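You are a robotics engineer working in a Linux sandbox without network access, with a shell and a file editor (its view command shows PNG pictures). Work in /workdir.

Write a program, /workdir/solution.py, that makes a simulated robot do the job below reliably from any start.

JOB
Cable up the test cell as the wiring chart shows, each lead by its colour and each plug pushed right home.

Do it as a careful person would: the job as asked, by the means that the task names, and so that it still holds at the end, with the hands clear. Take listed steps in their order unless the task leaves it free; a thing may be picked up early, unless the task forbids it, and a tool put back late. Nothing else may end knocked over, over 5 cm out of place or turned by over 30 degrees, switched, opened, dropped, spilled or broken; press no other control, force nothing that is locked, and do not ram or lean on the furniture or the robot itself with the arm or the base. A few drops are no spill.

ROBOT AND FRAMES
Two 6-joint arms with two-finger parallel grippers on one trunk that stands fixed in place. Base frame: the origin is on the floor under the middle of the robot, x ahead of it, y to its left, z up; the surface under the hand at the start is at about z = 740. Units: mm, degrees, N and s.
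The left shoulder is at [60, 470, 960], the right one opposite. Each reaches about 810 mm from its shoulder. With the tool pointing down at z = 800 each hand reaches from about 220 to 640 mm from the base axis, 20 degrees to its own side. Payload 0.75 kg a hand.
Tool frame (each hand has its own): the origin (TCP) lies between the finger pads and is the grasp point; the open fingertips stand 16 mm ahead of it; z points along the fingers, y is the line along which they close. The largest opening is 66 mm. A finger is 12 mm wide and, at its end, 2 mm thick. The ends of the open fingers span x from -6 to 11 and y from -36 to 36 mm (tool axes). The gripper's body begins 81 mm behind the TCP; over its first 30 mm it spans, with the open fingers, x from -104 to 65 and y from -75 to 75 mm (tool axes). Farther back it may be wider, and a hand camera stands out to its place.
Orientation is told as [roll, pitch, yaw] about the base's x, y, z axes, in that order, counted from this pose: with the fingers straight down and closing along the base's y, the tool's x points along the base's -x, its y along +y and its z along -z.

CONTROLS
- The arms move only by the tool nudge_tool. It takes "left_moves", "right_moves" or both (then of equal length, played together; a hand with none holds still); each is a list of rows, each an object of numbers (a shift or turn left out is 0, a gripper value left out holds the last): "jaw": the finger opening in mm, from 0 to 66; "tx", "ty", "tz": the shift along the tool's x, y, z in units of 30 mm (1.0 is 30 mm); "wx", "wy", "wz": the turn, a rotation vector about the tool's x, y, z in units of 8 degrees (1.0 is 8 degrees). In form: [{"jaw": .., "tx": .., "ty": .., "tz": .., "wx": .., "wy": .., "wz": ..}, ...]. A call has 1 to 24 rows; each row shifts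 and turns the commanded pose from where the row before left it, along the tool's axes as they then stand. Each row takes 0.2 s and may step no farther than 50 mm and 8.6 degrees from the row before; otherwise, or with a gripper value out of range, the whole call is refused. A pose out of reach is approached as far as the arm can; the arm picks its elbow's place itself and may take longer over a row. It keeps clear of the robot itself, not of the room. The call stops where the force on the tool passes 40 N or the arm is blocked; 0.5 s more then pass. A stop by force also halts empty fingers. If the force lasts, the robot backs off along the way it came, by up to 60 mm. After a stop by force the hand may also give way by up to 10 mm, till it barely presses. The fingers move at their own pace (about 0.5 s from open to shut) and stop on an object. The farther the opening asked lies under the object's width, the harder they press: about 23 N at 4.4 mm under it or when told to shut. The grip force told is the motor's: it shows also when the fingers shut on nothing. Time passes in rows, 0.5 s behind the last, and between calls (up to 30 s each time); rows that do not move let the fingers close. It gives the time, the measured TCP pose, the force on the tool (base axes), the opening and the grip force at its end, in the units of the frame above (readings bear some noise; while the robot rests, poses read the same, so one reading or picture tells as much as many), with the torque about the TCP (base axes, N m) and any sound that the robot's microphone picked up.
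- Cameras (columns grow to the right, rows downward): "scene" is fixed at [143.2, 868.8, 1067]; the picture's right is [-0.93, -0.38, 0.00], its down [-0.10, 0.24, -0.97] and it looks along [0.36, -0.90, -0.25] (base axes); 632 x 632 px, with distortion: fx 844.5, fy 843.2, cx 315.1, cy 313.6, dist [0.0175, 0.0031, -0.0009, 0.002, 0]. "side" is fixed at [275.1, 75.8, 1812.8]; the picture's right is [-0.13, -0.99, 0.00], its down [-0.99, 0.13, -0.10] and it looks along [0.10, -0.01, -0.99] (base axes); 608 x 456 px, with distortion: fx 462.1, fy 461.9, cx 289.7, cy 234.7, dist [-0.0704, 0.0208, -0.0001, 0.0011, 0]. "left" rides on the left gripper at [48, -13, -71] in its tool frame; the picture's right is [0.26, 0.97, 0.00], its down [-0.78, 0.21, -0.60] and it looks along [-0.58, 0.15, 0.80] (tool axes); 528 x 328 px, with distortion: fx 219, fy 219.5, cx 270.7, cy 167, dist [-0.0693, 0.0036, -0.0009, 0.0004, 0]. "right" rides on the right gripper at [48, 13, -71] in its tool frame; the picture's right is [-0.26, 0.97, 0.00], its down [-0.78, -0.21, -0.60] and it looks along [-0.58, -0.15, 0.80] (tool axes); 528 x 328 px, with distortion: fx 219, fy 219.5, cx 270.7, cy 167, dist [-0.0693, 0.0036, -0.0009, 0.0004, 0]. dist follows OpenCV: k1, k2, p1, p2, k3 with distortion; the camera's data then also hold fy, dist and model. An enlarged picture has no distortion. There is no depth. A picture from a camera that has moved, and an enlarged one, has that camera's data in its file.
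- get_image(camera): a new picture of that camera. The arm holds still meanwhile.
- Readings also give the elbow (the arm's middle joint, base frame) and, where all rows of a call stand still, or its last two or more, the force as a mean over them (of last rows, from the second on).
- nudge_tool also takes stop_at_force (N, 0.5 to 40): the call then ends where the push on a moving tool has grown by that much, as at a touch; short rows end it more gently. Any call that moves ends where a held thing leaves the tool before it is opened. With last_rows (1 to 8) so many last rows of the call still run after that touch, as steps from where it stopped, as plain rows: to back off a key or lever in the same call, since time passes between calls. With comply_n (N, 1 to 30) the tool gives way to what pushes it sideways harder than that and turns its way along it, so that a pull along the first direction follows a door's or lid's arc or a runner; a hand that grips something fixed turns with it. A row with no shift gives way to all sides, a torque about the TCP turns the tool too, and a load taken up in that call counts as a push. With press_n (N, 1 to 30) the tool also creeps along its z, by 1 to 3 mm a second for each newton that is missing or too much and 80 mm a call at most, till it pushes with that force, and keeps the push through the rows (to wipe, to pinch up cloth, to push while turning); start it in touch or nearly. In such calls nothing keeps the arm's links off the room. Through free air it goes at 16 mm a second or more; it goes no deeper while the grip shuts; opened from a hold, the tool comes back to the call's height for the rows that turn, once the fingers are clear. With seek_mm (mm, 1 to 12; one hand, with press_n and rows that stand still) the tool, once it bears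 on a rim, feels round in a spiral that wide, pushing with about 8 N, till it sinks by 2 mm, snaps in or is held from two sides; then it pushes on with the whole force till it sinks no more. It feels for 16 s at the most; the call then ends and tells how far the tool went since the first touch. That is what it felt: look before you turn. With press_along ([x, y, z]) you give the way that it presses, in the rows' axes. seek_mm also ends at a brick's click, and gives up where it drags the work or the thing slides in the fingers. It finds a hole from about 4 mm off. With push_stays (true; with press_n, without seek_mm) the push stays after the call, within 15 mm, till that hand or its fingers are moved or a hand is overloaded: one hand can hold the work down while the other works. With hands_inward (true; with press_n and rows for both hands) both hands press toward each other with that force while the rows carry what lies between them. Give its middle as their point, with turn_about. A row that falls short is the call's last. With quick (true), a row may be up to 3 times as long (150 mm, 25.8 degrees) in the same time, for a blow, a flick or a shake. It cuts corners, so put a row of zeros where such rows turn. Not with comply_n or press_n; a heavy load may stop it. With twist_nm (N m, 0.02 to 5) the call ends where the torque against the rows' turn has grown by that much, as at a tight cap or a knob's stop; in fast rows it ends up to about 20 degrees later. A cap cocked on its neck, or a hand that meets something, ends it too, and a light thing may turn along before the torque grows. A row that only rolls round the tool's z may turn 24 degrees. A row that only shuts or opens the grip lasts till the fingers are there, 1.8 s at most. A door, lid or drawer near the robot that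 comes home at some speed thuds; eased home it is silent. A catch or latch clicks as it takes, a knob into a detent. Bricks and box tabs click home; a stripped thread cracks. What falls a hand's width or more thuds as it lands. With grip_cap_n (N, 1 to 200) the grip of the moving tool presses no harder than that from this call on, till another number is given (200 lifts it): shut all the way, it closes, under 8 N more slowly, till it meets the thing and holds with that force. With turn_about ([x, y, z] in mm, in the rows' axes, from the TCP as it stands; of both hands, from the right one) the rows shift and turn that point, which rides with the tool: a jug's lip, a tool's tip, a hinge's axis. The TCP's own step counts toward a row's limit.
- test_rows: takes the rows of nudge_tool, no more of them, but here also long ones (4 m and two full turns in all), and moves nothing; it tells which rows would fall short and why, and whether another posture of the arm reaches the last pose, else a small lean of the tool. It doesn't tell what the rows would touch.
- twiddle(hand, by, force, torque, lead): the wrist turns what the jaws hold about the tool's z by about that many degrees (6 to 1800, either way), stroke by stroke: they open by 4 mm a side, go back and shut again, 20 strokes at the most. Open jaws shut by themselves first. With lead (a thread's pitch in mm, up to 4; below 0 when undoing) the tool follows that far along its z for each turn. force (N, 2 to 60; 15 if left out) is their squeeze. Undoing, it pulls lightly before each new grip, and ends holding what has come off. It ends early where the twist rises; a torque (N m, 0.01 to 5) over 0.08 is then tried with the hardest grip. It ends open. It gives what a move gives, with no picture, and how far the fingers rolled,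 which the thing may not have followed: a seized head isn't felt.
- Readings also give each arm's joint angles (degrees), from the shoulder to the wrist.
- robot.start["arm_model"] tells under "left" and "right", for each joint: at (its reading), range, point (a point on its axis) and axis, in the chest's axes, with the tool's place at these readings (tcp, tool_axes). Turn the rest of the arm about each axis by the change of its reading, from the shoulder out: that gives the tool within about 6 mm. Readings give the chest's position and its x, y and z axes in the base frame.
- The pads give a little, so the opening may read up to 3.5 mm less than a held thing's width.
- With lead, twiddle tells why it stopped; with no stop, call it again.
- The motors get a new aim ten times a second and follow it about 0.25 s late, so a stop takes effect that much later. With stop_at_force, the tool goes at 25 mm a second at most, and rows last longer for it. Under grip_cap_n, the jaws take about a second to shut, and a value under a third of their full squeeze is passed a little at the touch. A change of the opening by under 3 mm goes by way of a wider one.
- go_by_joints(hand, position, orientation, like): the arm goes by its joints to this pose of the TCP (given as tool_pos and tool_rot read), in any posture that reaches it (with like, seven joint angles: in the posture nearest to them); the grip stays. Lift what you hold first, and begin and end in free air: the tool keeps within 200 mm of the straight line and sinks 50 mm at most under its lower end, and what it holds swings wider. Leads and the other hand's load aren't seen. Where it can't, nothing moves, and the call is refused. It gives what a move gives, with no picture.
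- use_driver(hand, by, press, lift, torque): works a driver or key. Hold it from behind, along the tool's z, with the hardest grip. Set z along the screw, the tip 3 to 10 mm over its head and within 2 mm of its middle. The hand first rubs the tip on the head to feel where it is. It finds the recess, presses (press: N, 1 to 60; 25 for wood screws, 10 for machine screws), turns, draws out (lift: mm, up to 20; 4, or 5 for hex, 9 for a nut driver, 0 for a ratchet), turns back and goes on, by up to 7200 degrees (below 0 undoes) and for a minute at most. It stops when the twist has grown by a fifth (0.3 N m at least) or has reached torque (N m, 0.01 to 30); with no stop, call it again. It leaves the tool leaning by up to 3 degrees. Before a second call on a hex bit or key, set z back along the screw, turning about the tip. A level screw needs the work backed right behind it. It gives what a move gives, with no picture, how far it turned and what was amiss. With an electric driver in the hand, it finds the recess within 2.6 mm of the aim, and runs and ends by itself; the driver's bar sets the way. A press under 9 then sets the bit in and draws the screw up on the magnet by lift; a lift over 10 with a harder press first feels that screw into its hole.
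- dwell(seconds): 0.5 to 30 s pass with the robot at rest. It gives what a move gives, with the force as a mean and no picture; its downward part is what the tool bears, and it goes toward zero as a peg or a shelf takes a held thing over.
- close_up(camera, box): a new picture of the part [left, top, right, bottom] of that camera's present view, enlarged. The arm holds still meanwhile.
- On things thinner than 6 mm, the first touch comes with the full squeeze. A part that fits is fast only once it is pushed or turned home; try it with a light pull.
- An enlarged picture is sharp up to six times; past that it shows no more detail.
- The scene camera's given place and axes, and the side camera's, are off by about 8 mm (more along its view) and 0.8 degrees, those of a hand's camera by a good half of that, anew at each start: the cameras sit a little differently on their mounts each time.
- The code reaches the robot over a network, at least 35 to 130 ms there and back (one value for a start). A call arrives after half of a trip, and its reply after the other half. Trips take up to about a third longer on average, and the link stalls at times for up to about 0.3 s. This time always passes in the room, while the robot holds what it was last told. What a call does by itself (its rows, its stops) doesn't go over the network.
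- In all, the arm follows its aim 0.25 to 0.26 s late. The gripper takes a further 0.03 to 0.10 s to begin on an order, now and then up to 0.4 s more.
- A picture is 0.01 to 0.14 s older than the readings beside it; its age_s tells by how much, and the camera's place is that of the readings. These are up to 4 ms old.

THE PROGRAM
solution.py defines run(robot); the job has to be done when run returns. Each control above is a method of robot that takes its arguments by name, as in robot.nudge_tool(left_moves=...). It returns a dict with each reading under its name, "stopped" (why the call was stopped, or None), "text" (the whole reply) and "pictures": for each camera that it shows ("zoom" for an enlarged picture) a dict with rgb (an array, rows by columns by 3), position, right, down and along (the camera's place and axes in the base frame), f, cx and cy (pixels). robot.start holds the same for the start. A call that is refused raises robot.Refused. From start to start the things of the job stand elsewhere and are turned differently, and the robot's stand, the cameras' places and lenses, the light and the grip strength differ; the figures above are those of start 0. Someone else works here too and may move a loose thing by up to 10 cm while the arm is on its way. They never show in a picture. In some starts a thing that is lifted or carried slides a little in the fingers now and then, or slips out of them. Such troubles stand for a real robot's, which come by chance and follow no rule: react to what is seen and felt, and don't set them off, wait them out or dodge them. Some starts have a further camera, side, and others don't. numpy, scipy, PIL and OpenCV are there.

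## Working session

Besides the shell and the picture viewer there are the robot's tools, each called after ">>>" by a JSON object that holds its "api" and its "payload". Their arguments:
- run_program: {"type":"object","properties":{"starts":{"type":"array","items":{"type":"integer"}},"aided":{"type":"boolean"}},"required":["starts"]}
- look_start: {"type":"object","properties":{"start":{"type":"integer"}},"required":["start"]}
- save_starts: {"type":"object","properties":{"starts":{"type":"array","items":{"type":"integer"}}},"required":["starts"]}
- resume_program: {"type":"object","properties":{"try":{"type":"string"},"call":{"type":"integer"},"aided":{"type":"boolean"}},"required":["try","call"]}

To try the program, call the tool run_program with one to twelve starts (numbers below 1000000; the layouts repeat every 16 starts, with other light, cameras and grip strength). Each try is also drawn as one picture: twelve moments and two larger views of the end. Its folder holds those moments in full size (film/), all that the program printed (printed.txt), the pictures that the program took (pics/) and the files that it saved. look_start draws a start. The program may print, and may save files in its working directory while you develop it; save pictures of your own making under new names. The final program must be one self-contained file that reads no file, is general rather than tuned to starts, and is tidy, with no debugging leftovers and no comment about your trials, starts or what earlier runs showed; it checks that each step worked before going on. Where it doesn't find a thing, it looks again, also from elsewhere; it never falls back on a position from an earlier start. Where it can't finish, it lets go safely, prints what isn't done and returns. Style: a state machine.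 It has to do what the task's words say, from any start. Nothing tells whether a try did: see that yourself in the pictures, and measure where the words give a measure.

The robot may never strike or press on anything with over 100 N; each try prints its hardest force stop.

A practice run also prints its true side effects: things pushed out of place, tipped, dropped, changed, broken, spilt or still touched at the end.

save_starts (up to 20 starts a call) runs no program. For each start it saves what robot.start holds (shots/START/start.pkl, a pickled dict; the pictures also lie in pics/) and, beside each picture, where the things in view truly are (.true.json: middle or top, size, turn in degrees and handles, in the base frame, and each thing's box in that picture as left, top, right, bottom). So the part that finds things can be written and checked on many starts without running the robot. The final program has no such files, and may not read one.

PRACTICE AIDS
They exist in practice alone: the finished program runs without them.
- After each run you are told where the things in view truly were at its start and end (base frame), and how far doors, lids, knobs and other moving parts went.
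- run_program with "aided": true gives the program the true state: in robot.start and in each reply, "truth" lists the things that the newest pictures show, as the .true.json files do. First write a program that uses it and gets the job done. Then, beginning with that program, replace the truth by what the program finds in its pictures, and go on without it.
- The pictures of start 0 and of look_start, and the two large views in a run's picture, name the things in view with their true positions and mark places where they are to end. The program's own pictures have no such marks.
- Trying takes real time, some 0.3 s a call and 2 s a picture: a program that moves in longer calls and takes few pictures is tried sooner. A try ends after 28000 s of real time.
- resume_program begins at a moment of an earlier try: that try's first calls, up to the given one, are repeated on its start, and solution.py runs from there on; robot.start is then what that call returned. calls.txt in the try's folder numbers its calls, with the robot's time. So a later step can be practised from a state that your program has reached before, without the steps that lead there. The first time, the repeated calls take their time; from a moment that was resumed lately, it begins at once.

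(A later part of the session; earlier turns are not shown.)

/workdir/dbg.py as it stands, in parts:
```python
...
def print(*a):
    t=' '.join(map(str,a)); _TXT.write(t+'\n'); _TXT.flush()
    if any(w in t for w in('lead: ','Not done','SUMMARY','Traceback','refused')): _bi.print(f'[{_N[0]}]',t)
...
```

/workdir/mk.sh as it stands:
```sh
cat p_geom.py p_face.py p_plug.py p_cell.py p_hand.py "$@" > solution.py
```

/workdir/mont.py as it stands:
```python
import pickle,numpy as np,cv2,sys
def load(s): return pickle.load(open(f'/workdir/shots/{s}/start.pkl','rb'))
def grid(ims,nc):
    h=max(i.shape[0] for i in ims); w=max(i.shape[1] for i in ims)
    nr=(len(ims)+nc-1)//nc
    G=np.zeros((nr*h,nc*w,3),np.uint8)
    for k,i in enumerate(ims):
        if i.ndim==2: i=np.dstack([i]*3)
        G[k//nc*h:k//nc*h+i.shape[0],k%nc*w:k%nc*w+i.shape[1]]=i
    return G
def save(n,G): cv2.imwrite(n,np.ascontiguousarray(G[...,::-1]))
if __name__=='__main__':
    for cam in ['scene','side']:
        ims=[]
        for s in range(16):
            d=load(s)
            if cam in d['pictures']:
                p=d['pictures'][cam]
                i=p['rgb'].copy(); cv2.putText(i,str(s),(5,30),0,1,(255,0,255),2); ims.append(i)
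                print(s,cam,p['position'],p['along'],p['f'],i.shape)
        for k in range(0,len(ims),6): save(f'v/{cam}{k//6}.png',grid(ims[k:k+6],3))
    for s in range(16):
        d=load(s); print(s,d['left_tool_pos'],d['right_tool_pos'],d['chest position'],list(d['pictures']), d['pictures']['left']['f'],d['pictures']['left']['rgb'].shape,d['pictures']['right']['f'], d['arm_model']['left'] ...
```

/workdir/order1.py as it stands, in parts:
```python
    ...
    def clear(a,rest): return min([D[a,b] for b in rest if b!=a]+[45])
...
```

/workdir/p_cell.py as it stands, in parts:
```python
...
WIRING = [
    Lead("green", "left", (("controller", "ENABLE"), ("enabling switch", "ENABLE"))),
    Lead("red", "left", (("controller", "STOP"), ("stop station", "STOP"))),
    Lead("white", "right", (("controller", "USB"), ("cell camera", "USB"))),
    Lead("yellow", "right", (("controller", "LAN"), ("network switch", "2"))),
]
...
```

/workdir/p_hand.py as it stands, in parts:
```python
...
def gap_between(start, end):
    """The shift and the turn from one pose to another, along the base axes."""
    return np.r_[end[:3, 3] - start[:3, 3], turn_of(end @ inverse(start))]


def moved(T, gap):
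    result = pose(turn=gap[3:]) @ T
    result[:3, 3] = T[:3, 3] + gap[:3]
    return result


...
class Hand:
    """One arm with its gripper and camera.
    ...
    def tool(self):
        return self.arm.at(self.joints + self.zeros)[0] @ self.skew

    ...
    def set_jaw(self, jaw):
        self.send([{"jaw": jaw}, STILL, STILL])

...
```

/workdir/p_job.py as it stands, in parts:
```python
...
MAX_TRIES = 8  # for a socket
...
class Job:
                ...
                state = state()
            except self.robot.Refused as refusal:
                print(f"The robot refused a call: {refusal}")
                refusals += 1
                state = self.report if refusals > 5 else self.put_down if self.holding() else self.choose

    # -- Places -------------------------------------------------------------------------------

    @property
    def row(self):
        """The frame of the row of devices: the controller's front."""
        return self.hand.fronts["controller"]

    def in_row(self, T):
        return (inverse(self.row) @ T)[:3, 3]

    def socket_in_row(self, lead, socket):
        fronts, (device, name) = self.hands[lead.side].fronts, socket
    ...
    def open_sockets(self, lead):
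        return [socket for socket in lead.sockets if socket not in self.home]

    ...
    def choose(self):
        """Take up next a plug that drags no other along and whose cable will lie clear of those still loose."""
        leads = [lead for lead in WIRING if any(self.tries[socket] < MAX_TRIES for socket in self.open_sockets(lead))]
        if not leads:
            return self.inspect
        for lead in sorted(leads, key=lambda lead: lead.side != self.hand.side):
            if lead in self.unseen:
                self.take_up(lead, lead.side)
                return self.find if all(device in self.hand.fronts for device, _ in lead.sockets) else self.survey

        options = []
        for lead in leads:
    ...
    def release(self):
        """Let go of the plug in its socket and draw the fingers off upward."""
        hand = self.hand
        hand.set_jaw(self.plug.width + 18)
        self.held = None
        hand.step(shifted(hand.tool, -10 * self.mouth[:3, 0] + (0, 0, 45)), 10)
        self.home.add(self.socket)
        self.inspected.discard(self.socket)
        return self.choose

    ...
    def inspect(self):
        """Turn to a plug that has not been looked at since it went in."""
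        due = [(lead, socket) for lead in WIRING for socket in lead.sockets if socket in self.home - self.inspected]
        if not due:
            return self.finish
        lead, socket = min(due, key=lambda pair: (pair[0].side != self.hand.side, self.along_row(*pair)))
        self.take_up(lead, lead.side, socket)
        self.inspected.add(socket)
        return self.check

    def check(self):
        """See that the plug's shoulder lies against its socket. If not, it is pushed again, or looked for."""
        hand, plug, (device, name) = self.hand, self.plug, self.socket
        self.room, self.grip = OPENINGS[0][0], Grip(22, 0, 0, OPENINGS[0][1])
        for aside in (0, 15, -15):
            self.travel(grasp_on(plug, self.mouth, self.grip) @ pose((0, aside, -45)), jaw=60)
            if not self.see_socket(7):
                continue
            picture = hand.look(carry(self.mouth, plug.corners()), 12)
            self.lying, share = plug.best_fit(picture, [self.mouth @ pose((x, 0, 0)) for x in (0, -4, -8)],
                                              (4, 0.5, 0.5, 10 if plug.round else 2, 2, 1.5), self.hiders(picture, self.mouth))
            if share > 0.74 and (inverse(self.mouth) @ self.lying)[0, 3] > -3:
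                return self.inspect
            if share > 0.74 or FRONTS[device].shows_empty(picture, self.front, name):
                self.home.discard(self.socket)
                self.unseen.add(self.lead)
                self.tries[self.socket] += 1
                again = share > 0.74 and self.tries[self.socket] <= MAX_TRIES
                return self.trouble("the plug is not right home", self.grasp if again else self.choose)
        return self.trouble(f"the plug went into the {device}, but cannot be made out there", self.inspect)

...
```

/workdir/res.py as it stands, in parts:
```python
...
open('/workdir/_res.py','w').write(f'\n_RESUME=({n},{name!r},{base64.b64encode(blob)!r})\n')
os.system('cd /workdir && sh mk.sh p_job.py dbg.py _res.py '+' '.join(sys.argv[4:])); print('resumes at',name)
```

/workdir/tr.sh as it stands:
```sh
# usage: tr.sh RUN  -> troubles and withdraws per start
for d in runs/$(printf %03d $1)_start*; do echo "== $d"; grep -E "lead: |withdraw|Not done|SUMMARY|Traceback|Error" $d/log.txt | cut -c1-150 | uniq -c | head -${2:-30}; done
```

>>> {"api": "run_program", "payload": {"starts": [50,66,37,36,38,39,41,43,47,49,32,40]}}

```text
start 50: the program ran to its end; ended at 527 s after 389 calls; force stops 0; side effects: none; picture: runs/029_start50/film.png
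truly, at the start (base frame, mm): red lead middle [362.0, 233.0, 743.0]; red plug middle [465.0, 329.0, 747.0], turned -66.0 degrees; red plug middle [502.0, 247.0, 747.0], turned -66.0 degrees; green lead middle [315.0, 130.0, 745.0]; green plug middle [454.0, 146.0, 748.0], turned -100.0 degrees; green plug middle [438.0, 62.0, 748.0], turned -100.0 degrees; white lead middle [320.0, 12.0, 744.0]; white plug middle [457.0, -16.0, 746.0], turned -120.0 degrees; white plug middle [412.0, -94.0, 746.0], turned -120.0 degrees; yellow lead middle [298.0, -165.0, 743.0]; yellow plug middle [439.0, -171.0, 746.0], turned -111.0 degrees; yellow plug middle [406.0, -255.0, 746.0], turned -111.0 degrees
truly, at the end (base frame, mm): red lead middle [425.0, 195.0, 757.0]; red plug middle [566.0, 326.0, 780.0], turned -98.0 degrees; red plug middle [522.0, 25.0, 780.0], turned -99.0 degrees; green lead middle [425.0, 91.0, 758.0]; green plug middle [547.0, 197.0, 780.0], turned -98.0 degrees; green plug middle [530.0, 79.0, 780.0], turned -98.0 degrees; white lead middle [376.0, -105.0, 756.0]; white plug middle [506.0, -89.0, 780.0], turned -99.0 degrees; white plug middle [489.0, -203.0, 779.0], turned -98.0 degrees; yellow lead middle [379.0, -193.0, 755.0]; yellow plug middle [514.0, -35.0, 780.0], turned -98.0 degrees; yellow plug middle [465.0, -378.0, 780.0], turned -99.0 degrees
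[389] SUMMARY home 8 picks 8 pushes 8 calls 389 real 957 cpu 41

start 66: the program ran to its end; ended at 555 s after 405 calls; force stops 0; side effects: none; picture: runs/029_start66/film.png
truly, at the start (base frame, mm): red lead middle [362.0, 233.0, 743.0]; red plug middle [465.0, 329.0, 747.0], turned -66.0 degrees; red plug middle [502.0, 247.0, 747.0], turned -66.0 degrees; green lead middle [315.0, 130.0, 745.0]; green plug middle [454.0, 146.0, 748.0], turned -100.0 degrees; green plug middle [438.0, 62.0, 748.0], turned -100.0 degrees; white lead middle [320.0, 13.0, 744.0]; white plug middle [457.0, -16.0, 746.0], turned -120.0 degrees; white plug middle [412.0, -94.0, 746.0], turned -120.0 degrees; yellow lead middle [298.0, -165.0, 743.0]; yellow plug middle [439.0, -171.0, 746.0], turned -111.0 degrees; yellow plug middle [407.0, -255.0, 746.0], turned -111.0 degrees
truly, at the end (base frame, mm): red lead middle [425.0, 195.0, 756.0]; red plug middle [566.0, 326.0, 780.0], turned -98.0 degrees; red plug middle [522.0, 25.0, 779.0], turned -99.0 degrees; green lead middle [425.0, 91.0, 758.0]; green plug middle [547.0, 198.0, 780.0], turned -98.0 degrees; green plug middle [530.0, 79.0, 780.0], turned -98.0 degrees; white lead middle [376.0, -105.0, 756.0]; white plug middle [506.0, -89.0, 780.0], turned -99.0 degrees; white plug middle [490.0, -203.0, 779.0], turned -98.0 degrees; yellow lead middle [379.0, -193.0, 755.0]; yellow plug middle [514.0, -35.0, 779.0], turned -97.0 degrees; yellow plug middle [465.0, -378.0, 780.0], turned -99.0 degrees
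[405] SUMMARY home 8 picks 8 pushes 9 calls 405 real 926 cpu 37

start 37: the program ran to its end; ended at 573 s after 398 calls; force stops 0; side effects: none; picture: runs/029_start37/film.png
truly, at the start (base frame, mm): red lead middle [344.0, 225.0, 744.0]; red plug middle [457.0, 300.0, 747.0], turned -80.0 degrees; red plug middle [486.0, 213.0, 747.0], turned -72.0 degrees; green lead middle [298.0, 186.0, 743.0]; green plug middle [432.0, 163.0, 748.0], turned -116.0 degrees; green plug middle [397.0, 80.0, 747.0], turned -117.0 degrees; white lead middle [281.0, -59.0, 743.0]; white plug middle [398.0, 18.0, 746.0], turned -76.0 degrees; white plug middle [421.0, -69.0, 746.0], turned -76.0 degrees; yellow lead middle [306.0, -239.0, 743.0]; yellow plug middle [439.0, -285.0, 746.0], turned -128.0 degrees; yellow plug middle [384.0, -356.0, 746.0], turned -128.0 degrees
truly, at the end (base frame, mm): red lead middle [427.0, 197.0, 758.0]; red plug middle [566.0, 326.0, 780.0], turned -98.0 degrees; red plug middle [522.0, 25.0, 780.0], turned -98.0 degrees; green lead middle [407.0, 144.0, 755.0]; green plug middle [547.0, 198.0, 780.0], turned -98.0 degrees; green plug middle [530.0, 79.0, 780.0], turned -98.0 degrees; white lead middle [369.0, -126.0, 755.0]; white plug middle [506.0, -89.0, 780.0], turned -98.0 degrees; white plug middle [490.0, -203.0, 779.0], turned -98.0 degrees; yellow lead middle [378.0, -189.0, 759.0]; yellow plug middle [514.0, -35.0, 780.0], turned -97.0 degrees; yellow plug middle [464.0, -378.0, 780.0], turned -98.0 degrees
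[398] SUMMARY home 8 picks 8 pushes 9 calls 398 real 973 cpu 40

start 36: the program ran to its end; ended at 548 s after 391 calls; force stops 0; side effects: none; picture: runs/029_start36/film.png
truly, at the start (base frame, mm): red lead middle [359.0, 254.0, 743.0]; red plug middle [497.0, 281.0, 747.0], turned -98.0 degrees; red plug middle [484.0, 192.0, 747.0], turned -98.0 degrees; green lead middle [261.0, 32.0, 744.0]; green plug middle [385.0, 99.0, 747.0], turned -80.0 degrees; green plug middle [395.0, 10.0, 748.0], turned -76.0 degrees; white lead middle [337.0, -119.0, 744.0]; white plug middle [463.0, -59.0, 746.0], turned -83.0 degrees; white plug middle [473.0, -148.0, 746.0], turned -85.0 degrees; yellow lead middle [289.0, -207.0, 744.0]; yellow plug middle [429.0, -193.0, 746.0], turned -102.0 degrees; yellow plug middle [410.0, -282.0, 746.0], turned -104.0 degrees
truly, at the end (base frame, mm): red lead middle [426.0, 195.0, 755.0]; red plug middle [565.0, 326.0, 780.0], turned -97.0 degrees; red plug middle [522.0, 25.0, 780.0], turned -98.0 degrees; green lead middle [414.0, 117.0, 757.0]; green plug middle [547.0, 197.0, 779.0], turned -98.0 degrees; green plug middle [530.0, 79.0, 780.0], turned -98.0 degrees; white lead middle [389.0, -83.0, 757.0]; white plug middle [506.0, -89.0, 780.0], turned -99.0 degrees; white plug middle [490.0, -203.0, 780.0], turned -98.0 degrees; yellow lead middle [380.0, -194.0, 757.0]; yellow plug middle [514.0, -35.0, 780.0], turned -98.0 degrees; yellow plug middle [465.0, -378.0, 780.0], turned -98.0 degrees
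[391] SUMMARY home 8 picks 8 pushes 8 calls 391 real 973 cpu 39

start 38: the program ran to its end; ended at 534 s after 387 calls; force stops 0; side effects: none; picture: runs/029_start38/film.png
truly, at the start (base frame, mm): red lead middle [333.0, 312.0, 744.0]; red plug middle [444.0, 398.0, 747.0], turned -71.0 degrees; red plug middle [474.0, 314.0, 747.0], turned -71.0 degrees; green lead middle [331.0, 200.0, 744.0]; green plug middle [461.0, 153.0, 747.0], turned -127.0 degrees; green plug middle [408.0, 79.0, 747.0], turned -128.0 degrees; white lead middle [328.0, -82.0, 743.0]; white plug middle [461.0, -127.0, 746.0], turned -127.0 degrees; white plug middle [406.0, -199.0, 746.0], turned -127.0 degrees; yellow lead middle [278.0, -260.0, 743.0]; yellow plug middle [419.0, -266.0, 746.0], turned -111.0 degrees; yellow plug middle [386.0, -350.0, 746.0], turned -111.0 degrees
truly, at the end (base frame, mm): red lead middle [425.0, 190.0, 756.0]; red plug middle [566.0, 326.0, 780.0], turned -98.0 degrees; red plug middle [522.0, 25.0, 779.0], turned -99.0 degrees; green lead middle [408.0, 145.0, 756.0]; green plug middle [547.0, 197.0, 780.0], turned -98.0 degrees; green plug middle [530.0, 79.0, 780.0], turned -98.0 degrees; white lead middle [370.0, -121.0, 755.0]; white plug middle [505.0, -90.0, 780.0], turned -97.0 degrees; white plug middle [490.0, -203.0, 780.0], turned -98.0 degrees; yellow lead middle [378.0, -189.0, 759.0]; yellow plug middle [514.0, -35.0, 780.0], turned -98.0 degrees; yellow plug middle [465.0, -378.0, 780.0], turned -98.0 degrees
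[387] SUMMARY home 8 picks 8 pushes 8 calls 387 real 873 cpu 38

start 39: the program ran to its end; ended at 542 s after 392 calls; force stops 0; side effects: none; picture: runs/029_start39/film.png
truly, at the start (base frame, mm): red lead middle [363.0, 340.0, 743.0]; red plug middle [503.0, 329.0, 747.0], turned -113.0 degrees; red plug middle [467.0, 246.0, 747.0], turned -113.0 degrees; green lead middle [340.0, 102.0, 743.0]; green plug middle [452.0, 186.0, 747.0], turned -72.0 degrees; green plug middle [480.0, 100.0, 747.0], turned -72.0 degrees; white lead middle [290.0, -119.0, 743.0]; white plug middle [432.0, -114.0, 746.0], turned -108.0 degrees; white plug middle [405.0, -199.0, 747.0], turned -109.0 degrees; yellow lead middle [266.0, -209.0, 744.0]; yellow plug middle [398.0, -256.0, 746.0], turned -128.0 degrees; yellow plug middle [343.0, -327.0, 746.0], turned -128.0 degrees
truly, at the end (base frame, mm): red lead middle [425.0, 191.0, 758.0]; red plug middle [566.0, 326.0, 780.0], turned -98.0 degrees; red plug middle [522.0, 24.0, 780.0], turned -98.0 degrees; green lead middle [408.0, 148.0, 755.0]; green plug middle [546.0, 198.0, 780.0], turned -98.0 degrees; green plug middle [530.0, 79.0, 780.0], turned -99.0 degrees; white lead middle [406.0, -75.0, 760.0]; white plug middle [506.0, -89.0, 779.0], turned -98.0 degrees; white plug middle [489.0, -202.0, 780.0], turned -101.0 degrees; yellow lead middle [379.0, -199.0, 759.0]; yellow plug middle [514.0, -35.0, 780.0], turned -98.0 degrees; yellow plug middle [464.0, -378.0, 780.0], turned -99.0 degrees
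[392] SUMMARY home 8 picks 8 pushes 8 calls 392 real 898 cpu 40

start 41: the program ran to its end; ended at 508 s after 375 calls; force stops 0; side effects: none; picture: runs/029_start41/film.png
truly, at the start (base frame, mm): red lead middle [378.0, 314.0, 743.0]; red plug middle [471.0, 402.0, 747.0], turned -66.0 degrees; red plug middle [526.0, 339.0, 747.0], turned -66.0 degrees; green lead middle [314.0, 139.0, 743.0]; green plug middle [445.0, 169.0, 747.0], turned -97.0 degrees; green plug middle [444.0, 79.0, 747.0], turned -98.0 degrees; white lead middle [333.0, -135.0, 744.0]; white plug middle [439.0, -49.0, 746.0], turned -66.0 degrees; white plug middle [477.0, -131.0, 746.0], turned -67.0 degrees; yellow lead middle [265.0, -277.0, 743.0]; yellow plug middle [395.0, -232.0, 747.0], turned -96.0 degrees; yellow plug middle [399.0, -332.0, 746.0], turned -92.0 degrees
truly, at the end (base frame, mm): red lead middle [424.0, 191.0, 757.0]; red plug middle [566.0, 326.0, 780.0], turned -98.0 degrees; red plug middle [521.0, 25.0, 780.0], turned -99.0 degrees; green lead middle [411.0, 152.0, 755.0]; green plug middle [546.0, 198.0, 780.0], turned -97.0 degrees; green plug middle [530.0, 79.0, 780.0], turned -98.0 degrees; white lead middle [370.0, -118.0, 756.0]; white plug middle [506.0, -89.0, 780.0], turned -98.0 degrees; white plug middle [489.0, -203.0, 780.0], turned -98.0 degrees; yellow lead middle [379.0, -194.0, 756.0]; yellow plug middle [514.0, -35.0, 780.0], turned -98.0 degrees; yellow plug middle [465.0, -378.0, 780.0], turned -99.0 degrees
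[375] SUMMARY home 8 picks 8 pushes 8 calls 375 real 827 cpu 40

start 43: the program ran to its end; ended at 526 s after 388 calls; force stops 0; side effects: none; picture: runs/029_start43/film.png
truly, at the start (base frame, mm): red lead middle [350.0, 305.0, 743.0]; red plug middle [480.0, 357.0, 747.0], turned -87.0 degrees; red plug middle [485.0, 267.0, 747.0], turned -87.0 degrees; green lead middle [337.0, 92.0, 743.0]; green plug middle [436.0, 191.0, 747.0], turned -64.0 degrees; green plug middle [476.0, 110.0, 747.0], turned -64.0 degrees; white lead middle [287.0, -168.0, 743.0]; white plug middle [387.0, -70.0, 746.0], turned -65.0 degrees; white plug middle [425.0, -151.0, 746.0], turned -65.0 degrees; yellow lead middle [287.0, -258.0, 745.0]; yellow plug middle [425.0, -284.0, 746.0], turned -122.0 degrees; yellow plug middle [380.0, -364.0, 746.0], turned -119.0 degrees
truly, at the end (base frame, mm): red lead middle [424.0, 191.0, 758.0]; red plug middle [565.0, 326.0, 780.0], turned -98.0 degrees; red plug middle [522.0, 25.0, 780.0], turned -99.0 degrees; green lead middle [409.0, 146.0, 755.0]; green plug middle [547.0, 198.0, 780.0], turned -98.0 degrees; green plug middle [530.0, 79.0, 780.0], turned -98.0 degrees; white lead middle [367.0, -124.0, 755.0]; white plug middle [506.0, -89.0, 780.0], turned -98.0 degrees; white plug middle [489.0, -203.0, 780.0], turned -97.0 degrees; yellow lead middle [380.0, -188.0, 759.0]; yellow plug middle [514.0, -35.0, 780.0], turned -98.0 degrees; yellow plug middle [465.0, -378.0, 779.0], turned -99.0 degrees
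[388] SUMMARY home 8 picks 8 pushes 8 calls 388 real 925 cpu 39

start 47: the program ran to its end; ended at 575 s after 440 calls; force stops 0; side effects: none; picture: runs/029_start47/film.png
truly, at the start (base frame, mm): red lead middle [345.0, 268.0, 744.0]; red plug middle [486.0, 280.0, 747.0], turned -102.0 degrees; red plug middle [463.0, 193.0, 747.0], turned -108.0 degrees; green lead middle [374.0, 110.0, 743.0]; green plug middle [510.0, 147.0, 747.0], turned -97.0 degrees; green plug middle [502.0, 57.0, 747.0], turned -95.0 degrees; white lead middle [342.0, -69.0, 743.0]; white plug middle [455.0, 13.0, 746.0], turned -73.0 degrees; white plug middle [482.0, -73.0, 746.0], turned -73.0 degrees; yellow lead middle [269.0, -237.0, 743.0]; yellow plug middle [409.0, -255.0, 746.0], turned -116.0 degrees; yellow plug middle [370.0, -336.0, 746.0], turned -116.0 degrees
truly, at the end (base frame, mm): red lead middle [426.0, 193.0, 758.0]; red plug middle [566.0, 326.0, 780.0], turned -98.0 degrees; red plug middle [521.0, 24.0, 780.0], turned -98.0 degrees; green lead middle [407.0, 141.0, 755.0]; green plug middle [547.0, 197.0, 780.0], turned -98.0 degrees; green plug middle [529.0, 79.0, 780.0], turned -98.0 degrees; white lead middle [368.0, -121.0, 755.0]; white plug middle [506.0, -89.0, 780.0], turned -98.0 degrees; white plug middle [490.0, -203.0, 780.0], turned -98.0 degrees; yellow lead middle [377.0, -194.0, 757.0]; yellow plug middle [514.0, -35.0, 779.0], turned -97.0 degrees; yellow plug middle [465.0, -378.0, 780.0], turned -99.0 degrees
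[440] SUMMARY home 8 picks 8 pushes 10 calls 440 real 918 cpu 37

start 49: the program ran to its end; ended at 640 s after 450 calls; force stops 0; side effects: none; picture: runs/029_start49/film.png
truly, at the start (base frame, mm): red lead middle [270.0, 399.0, 739.0]; red plug middle [395.0, 338.0, 747.0], turned -134.0 degrees; red plug middle [334.0, 275.0, 747.0], turned -134.0 degrees; green lead middle [328.0, 25.0, 743.0]; green plug middle [459.0, 75.0, 747.0], turned -88.0 degrees; green plug middle [463.0, -15.0, 747.0], turned -88.0 degrees; white lead middle [296.0, -151.0, 744.0]; white plug middle [428.0, -119.0, 746.0], turned -89.0 degrees; white plug middle [428.0, -208.0, 746.0], turned -96.0 degrees; yellow lead middle [293.0, -209.0, 743.0]; yellow plug middle [427.0, -171.0, 746.0], turned -90.0 degrees; yellow plug middle [427.0, -261.0, 746.0], turned -91.0 degrees
truly, at the end (base frame, mm): red lead middle [424.0, 189.0, 758.0]; red plug middle [566.0, 326.0, 780.0], turned -98.0 degrees; red plug middle [522.0, 25.0, 780.0], turned -98.0 degrees; green lead middle [409.0, 163.0, 756.0]; green plug middle [547.0, 197.0, 780.0], turned -97.0 degrees; green plug middle [530.0, 79.0, 779.0], turned -97.0 degrees; white lead middle [369.0, -122.0, 755.0]; white plug middle [506.0, -90.0, 780.0], turned -98.0 degrees; white plug middle [490.0, -203.0, 780.0], turned -98.0 degrees; yellow lead middle [378.0, -193.0, 756.0]; yellow plug middle [514.0, -35.0, 780.0], turned -98.0 degrees; yellow plug middle [465.0, -378.0, 780.0], turned -99.0 degrees
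[348] yellow lead: the plug slipped out
[361] yellow lead: the plug slipped out
[450] SUMMARY home 8 picks 10 pushes 10 calls 450 real 1025 cpu 41

start 32: the program ran to its end; ended at 521 s after 387 calls; force stops 0; side effects: none; picture: runs/029_start32/film.png
truly, at the start (base frame, mm): red lead middle [357.0, 366.0, 743.0]; red plug middle [487.0, 315.0, 747.0], turned -130.0 degrees; red plug middle [429.0, 246.0, 747.0], turned -130.0 degrees; green lead middle [361.0, 183.0, 743.0]; green plug middle [500.0, 170.0, 747.0], turned -114.0 degrees; green plug middle [464.0, 88.0, 747.0], turned -114.0 degrees; white lead middle [326.0, -5.0, 743.0]; white plug middle [466.0, 1.0, 746.0], turned -106.0 degrees; white plug middle [441.0, -85.0, 746.0], turned -106.0 degrees; yellow lead middle [278.0, -182.0, 743.0]; yellow plug middle [410.0, -228.0, 746.0], turned -128.0 degrees; yellow plug middle [355.0, -299.0, 746.0], turned -128.0 degrees
truly, at the end (base frame, mm): red lead middle [426.0, 194.0, 758.0]; red plug middle [566.0, 326.0, 780.0], turned -98.0 degrees; red plug middle [522.0, 25.0, 780.0], turned -99.0 degrees; green lead middle [407.0, 145.0, 755.0]; green plug middle [547.0, 198.0, 780.0], turned -98.0 degrees; green plug middle [529.0, 79.0, 780.0], turned -98.0 degrees; white lead middle [369.0, -116.0, 755.0]; white plug middle [506.0, -89.0, 780.0], turned -98.0 degrees; white plug middle [490.0, -203.0, 780.0], turned -98.0 degrees; yellow lead middle [380.0, -196.0, 758.0]; yellow plug middle [514.0, -35.0, 780.0], turned -98.0 degrees; yellow plug middle [465.0, -378.0, 780.0], turned -99.0 degrees
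[387] SUMMARY home 8 picks 8 pushes 8 calls 387 real 857 cpu 36

start 40: the program ran to its end; ended at 551 s after 386 calls; force stops 0; side effects: none; picture: runs/029_start40/film.png
truly, at the start (base frame, mm): red lead middle [325.0, 325.0, 743.0]; red plug middle [453.0, 381.0, 747.0], turned -85.0 degrees; red plug middle [461.0, 291.0, 747.0], turned -85.0 degrees; green lead middle [307.0, 79.0, 745.0]; green plug middle [443.0, 109.0, 747.0], turned -95.0 degrees; green plug middle [435.0, 20.0, 747.0], turned -98.0 degrees; white lead middle [315.0, -45.0, 743.0]; white plug middle [455.0, -45.0, 746.0], turned -108.0 degrees; white plug middle [426.0, -130.0, 746.0], turned -108.0 degrees; yellow lead middle [276.0, -299.0, 743.0]; yellow plug middle [378.0, -203.0, 746.0], turned -66.0 degrees; yellow plug middle [416.0, -285.0, 746.0], turned -66.0 degrees
truly, at the end (base frame, mm): red lead middle [420.0, 187.0, 757.0]; red plug middle [565.0, 326.0, 780.0], turned -98.0 degrees; red plug middle [522.0, 25.0, 780.0], turned -99.0 degrees; green lead middle [424.0, 179.0, 757.0]; green plug middle [547.0, 197.0, 780.0], turned -97.0 degrees; green plug middle [530.0, 79.0, 780.0], turned -98.0 degrees; white lead middle [371.0, -113.0, 755.0]; white plug middle [506.0, -89.0, 780.0], turned -98.0 degrees; white plug middle [490.0, -203.0, 780.0], turned -98.0 degrees; yellow lead middle [379.0, -194.0, 759.0]; yellow plug middle [514.0, -35.0, 780.0], turned -97.0 degrees; yellow plug middle [465.0, -378.0, 780.0], turned -99.0 degrees
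[386] SUMMARY home 8 picks 8 pushes 8 calls 386 real 880 cpu 43
```

```bash
cd /workdir; sh tr.sh 29 40 | grep -v SUMMARY | tr '\n' ' '; echo; for d in runs/029_start*; do echo $d $(grep -E "^\[[0-9]+\] approach" $d/log.txt | awk '{print substr($3,1,1) substr($4,3,3)}' | tr '\n' ' ') $(grep -ho "('[a-z]*', '[a-z]*', \[" $d/log.txt | sort | uniq | tr -d "('[ " | tr '\n' ' '); done; awk '/^\[33[0-9]\] (approach|grasp)/,/^\[37[0-9]\] (carry|sight)/' runs/029_start49/log.txt | cut -c1-170 | head -70
cat > t9.py <<'E'
import cv2,glob,numpy as np
from mont import grid,save
ims=[]
for s in range(16):
    f=glob.glob(f'shots/{s}/pics/*scene.png')
    if not f: print('none',s); continue
    im=cv2.imread(f[0])[...,::-1]
    ims.append(np.ascontiguousarray(im[90:420,0:300]))
save('v/m.png',grid(ims,6))
E
python3 t9.py
```

```text
== runs/029_start32 == runs/029_start36 == runs/029_start37       1 [89] withdraw white  t=126.1 == runs/029_start38 == runs/029_start39 == runs/029_start40 == runs/029_start41 == runs/029_start43 == runs/029_start47       1 [248] withdraw yellow  t=333.5       1 [267] withdraw yellow  t=355.8 == runs/029_start49       1 [127] withdraw white  t=174.2       2 yellow lead: the plug slipped out       1 [393] withdraw yellow  t=567.9 == runs/029_start50 == runs/029_start66       1 [281] withdraw yellow  t=393.9 
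runs/029_start32 ynet gcon rsto rcon gena ycon wcel wcon red,green, yellow,white,
runs/029_start36 ynet rsto gena rcon gcon wcon ycon wcel green,red, green,white, white,green, yellow,white,
runs/029_start37 wcel wcon ycon ynet gcon rsto rcon gena green,red, red,green,
runs/029_start38 wcon wcel ycon ynet gcon rcon rsto gena green,red, red,green,
runs/029_start39 wcon ynet gcon rcon gena rsto wcel ycon white,yellow,
runs/029_start40 ynet gena gcon rcon rsto wcon ycon wcel green,white,
runs/029_start41 ynet wcon ycon wcel gcon gena rcon rsto white,yellow, yellow,white,
runs/029_start43 wcon ycon ynet wcel gcon rcon gena rsto yellow,white,
runs/029_start47 ynet gcon rsto wcel ycon wcon rcon gena red,green,
runs/029_start49 wcon wcel ynet gena rcon gcon rsto ycon ycon ycon white,green,
runs/029_start50 ynet wcel gcon rsto wcon ycon gena rcon green,red, green,white, white,yellow,
runs/029_start66 ynet wcel gcon rsto wcon ycon gena rcon green,red, green,white, white,yellow,
[338] approach yellow ('controller', 'LAN') t=260.8
   grip Grip(tilt=29, swivel=0, lean=0, height=4.5)
   [340] sightings [([-63.0, -174.0], 10, 1.29)]
   [340] plug 1.0 [ 451.73 -175.98  744.07   -0.16   -0.13   -1.12] in hand [ 38.88  -0.83 -70.82  -0.33  -0.06  -2.  ] 
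   grip Grip(tilt=29, swivel=0, lean=0, height=4.5)
[340] grasp yellow  t=491.5
   [341] step to [ 429. -176.  782.] miss [-0.38  0.79  0.1  -0.08  0.2   0.11] F [-4.1 -4.1  3.2] 27.9
   [342] plug 1.0 [ 450.8  -175.55  745.36   -0.18    0.11   -1.13] in hand [ -0.47  -0.32 -22.72  -0.09   0.04  -0.12] 
   [343] step to [ 428. -175.  772.] miss [-0.02 -0.93  0.65  0.01 -0.08  0.19] F [0.5 0.7 3.7] 27.9
   [344] adv to [ 428. -175.  760.] miss [-0.85 -2.05 -0.65  0.23  0.28  0.21] F [-4.9 -2.6  8.1] 28.4
   [345] plug 0.98 [ 450.66 -175.81  745.7    -0.63    0.2    -1.25] in hand [ 0.75  1.78  1.04 -0.86 -0.2  -0.33] 
   [346] jaw 0 14.0 F [-4.  -3.7  8.1]
[346] carry yellow  t=500.4
   [347] {} F [ 0.3  0.9 -0.9] gap 0.0 ['stopped in row 9 (right hand): the held thing left the tool; the commanded pose is now the measured one'] 
   [348] step to [ 420. -177.  820.] miss [-0.3   0.69 -1.91 -0.04  0.08 -0.02] F [-2.8 -2.2  2.6] 0.0
yellow lead: the plug slipped out
[348] let_go yellow  t=504.1
   [349] jaw 31 31.1 F [-2.1 -1.7  1.6]
[349] choose yellow  t=505.5
[349] find yellow  t=505.5
   crossings []
   [351] sightings [([-62.0, -156.0], 20, 1.28)]
[351] choose yellow  t=508.2
[351] approach yellow ('controller', 'LAN') t=508.2
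   grip Grip(tilt=29, swivel=0, lean=0, height=4.5)
   [353] sightings [([-62.0, -156.0], 20, 1.29)]
   [353] plug 1.0 [ 457.15 -156.7   743.71   -1.58   -0.26   12.06] in hand [ 35.83  -1.65 -69.56  -1.72   0.28   1.4 ] 
   grip Grip(tilt=29, swivel=0, lean=0, height=7.0)
[353] grasp yellow  t=511.4
   [354] step to [ 435. -161.  784.] miss [-1.18 -0.32 -0.79 -0.34  0.03  0.71] F [-4.2 -4.2  3.2] 22.1
   [355] plug 1.0 [ 455.95 -156.59  745.2    -0.52    0.2    12.26] in hand [  0.11   0.51 -21.61  -0.17   0.25  -0.51] 
   [356] step to [ 434. -161.  774.] miss [ 0.2  -0.62  0.26 -0.2   0.05 -0.02] F [-4.7 -3.8  3.7] 22.1
   [357] adv to [ 434. -161.  762.] miss [ 0.23 -0.62 -0.44 -0.18  0.13  0.01] F [-3.1 -3.9  3.6] 22.1
   [358] plug 1.0 [ 455.95 -156.53  745.59    0.23   -0.2    12.35] in hand [-0.04  0.73  0.69  0.35 -0.64  0.08] 
   [359] jaw 0 13.9 F [-1.4 -2.   2.9]
[359] carry yellow  t=520.1
   [360] {} F [ 0.5 -1.   0.9] gap 0.1 ['stopped in row 9 (right hand): the held thing left the tool; the commanded pose is now the measured one'] 
   [361] step to [ 423. -159.  820.] miss [ 1.22  0.68  0.68  0.18 -0.19 -0.19] F [-2.7 -3.   1.9] 0.1
yellow lead: the plug slipped out
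[361] let_go yellow  t=523.9
   [362] jaw 31 31.0 F [-3.6 -5.3  2.4]
[362] choose yellow  t=525.3
[362] find yellow  t=525.3
   crossings []
   [364] sightings [([-65.0, -145.0], 30, 1.25)]
[364] choose yellow  t=527.9
[364] approach yellow ('controller', 'LAN') t=527.9
   grip Grip(tilt=29, swivel=0, lean=0, height=4.5)
   [366] sightings [([-61.0, -144.0], 30, 1.28), ([-107.0, -174.0], -140, 0.76)]
   [366] plug 0.94 [ 458.24 -147.45  743.51   -0.83    1.91   17.73] in hand [ 39.68  -2.97 -71.05  -0.46   2.25  -3.34] 
   grip Grip(tilt=29, swivel=0, lean=0, height=6.0)
[366] grasp yellow  t=531.3
   [367] step to [ 437. -154.  784.] miss [-0.66 -0.3  -0.95 -0.04  0.14 -0.05] F [-4.2 -5.1  1.7] 34.8
   [368] plug 1.0 [ 457.54 -147.46  745.31   -0.65    0.28   17.61] in hand [  0.89   0.32 -21.73  -0.6   -1.79  -0.07] 
   [369] step to [ 436. -154.  773.] miss [ 1.71 -0.57  0.46  0.07 -0.02 -0.31] F [0.4 1.4 2.8] 34.8
   [370] adv to [ 436. -154.  761.] miss [ 0.11 -0.13  0.86  0.09  0.07 -0.17] F [0.  1.9 2.7] 34.8
   [371] plug 1.0 [ 457.27 -147.51  745.75   -0.02    0.03   17.93] in hand [-0.32  0.08 -0.53 -0.13 -0.38  0.48] 
   [372] jaw 0 14.2 F [0.6 1.  3.8]
[372] carry yellow  t=540.0
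```

View /workdir/v/m.png

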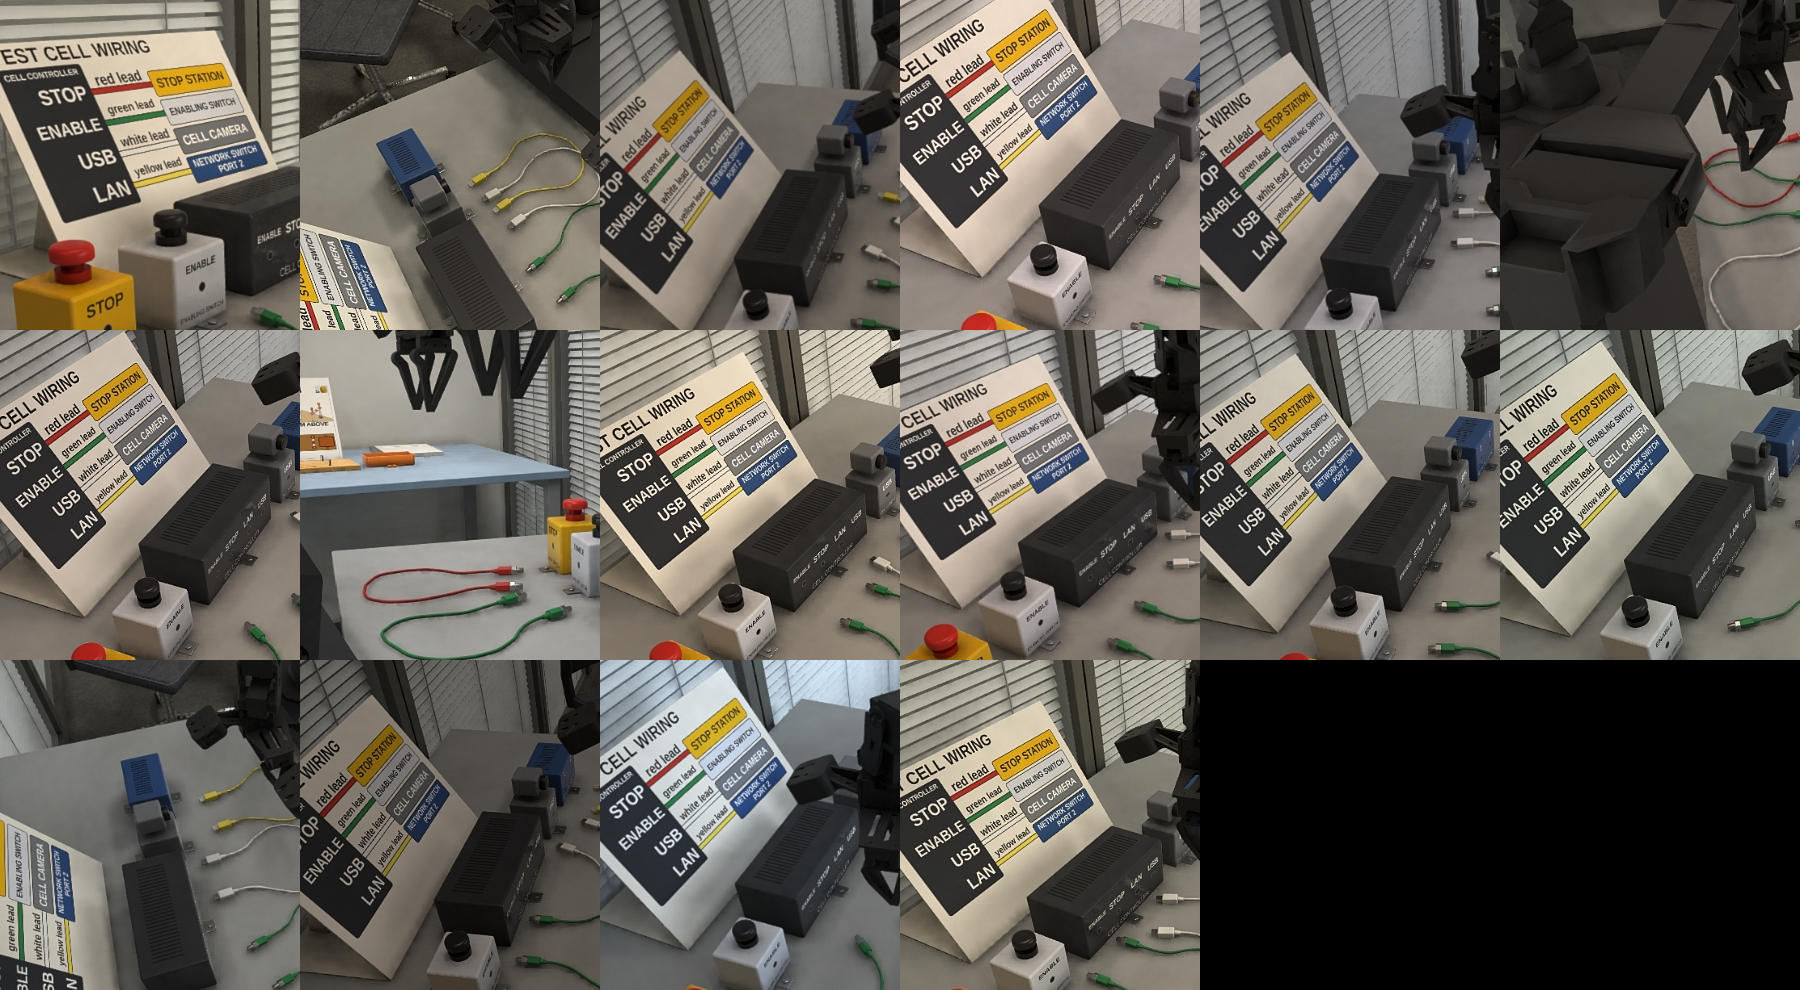

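```bash
cd /workdir; cp p_job.py p_job_029.py; python3 - <<'E'
s=open('p_job.py').read()
s=s.replace('''    @property
    def helping(self):''','''    def open_leads(self):
        """The leads with a socket that is still worth a try."""
        return [lead for lead in WIRING if any(self.tries[socket] < MAX_TRIES for socket in self.open_sockets(lead))]

    @property
    def helping(self):''',1)
s=s.replace('''        leads = [lead for lead in WIRING if any(self.tries[socket] < MAX_TRIES for socket in self.open_sockets(lead))]
        if not leads:''','''        leads = self.open_leads()
        if not leads:''',1)
s=s.replace("        self.inspected.discard(self.socket)\n","        self.inspected.clear()\n")
s=s.replace('''"""Turn to a plug that has not been looked at since it went in."""''','''"""Turn to a plug that has not been looked at since the last one went in."""''')
s=s.replace('''        if not due:
            return self.finish''','''        if not due:
            return self.choose if self.open_leads() else self.finish''')
s=s.replace("self.grasp if again else self.choose)","self.grasp if again else self.inspect)")
open('p_job.py','w').write(s)
E
cat > drop.py <<'E'

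# fault injection: let the plug fall once per socket at a chosen stage
_STAGE={}; _DONE=set()
def _stage(job):
    if job.socket not in _STAGE:
        _STAGE[job.socket]=('mid','sight','align','push','push')[(len(_STAGE)+int(abs(job.robot.start['left_tool_pos'][0])*10))%5]
    return None if job.socket in _DONE else _STAGE[job.socket]
def _drop(job,st):
    _DONE.add(job.socket); print(f'DROP {job.lead.colour} {job.socket} at {st}')
    job.hand.set_jaw(34); job.hand.set_jaw(0)
def _inj(name):
    f=getattr(Job,name)
    def g(self):
        if _stage(self)==name: _drop(self,name)
        return f(self)
    g.__name__=name; setattr(Job,name,g)
for _n in('sight','align','push'): _inj(_n)
_ostep=Hand.step
def _nstep(H,target,*a,**k):
    job=_J[0]
    if _S[0]=='carry' and H.tool[2,3]>790 and _stage(job)=='mid':
        _ostep(H,moved(H.tool,gap_between(H.tool,target)*0.6),*a,**k); _drop(job,'mid'); return True
    return _ostep(H,target,*a,**k)
Hand.step=_nstep
E
sh mk.sh p_job.py dbg.py drop.py; python3 - <<'E'
import re,glob
for d in sorted(glob.glob('/workdir/runs/02[89]_start*')):
    t=open(d+'/log.txt').read()
    for m in re.finditer(r'\] push (\w+) \(\'(\w+).*?\n((?:   .*\n)*)\[(\d+)\] withdraw',t):
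        b=re.findall(r'bear (\d+) nose (\[.*?\])',m.group(3))
        print(d[-11:],m.group(4),m.group(1),m.group(2),b[-2])
E
```

```text
028_start24 132 yellow controller ('12', '[1.47 2.05 0.81]')
028_start28 131 yellow controller ('12', '[ 1.53  2.08 -0.48]')
028_start29 163 yellow controller ('6', '[ 0.95  2.12 -2.19]')
028_start29 181 yellow controller ('6', '[ 1.07  1.84 -0.54]')
028_start29 312 red controller ('6', '[ 0.94 -1.15 -2.6 ]')
028_start29 328 red controller ('6', '[ 0.42  1.05 -4.61]')
028_start30 199 yellow network ('12', '[ 1.71  0.21 -0.47]')
028_start35 159 red controller ('6', '[ 0.88 -0.71  0.44]')
029_start37 89 white cell ('6', '[ 0.56 -1.65 -4.85]')
029_start47 248 yellow controller ('6', '[ 0.83  1.65 -0.84]')
029_start47 267 yellow controller ('6', '[ 1.04  0.82 -0.75]')
029_start49 127 white cell ('6', '[ 0.09 -1.71 -6.07]')
029_start49 393 yellow controller ('6', '[ 0.72 -0.5  -4.95]')
029_start66 281 yellow controller ('6', '[ 0.58  1.69 -1.13]')
```

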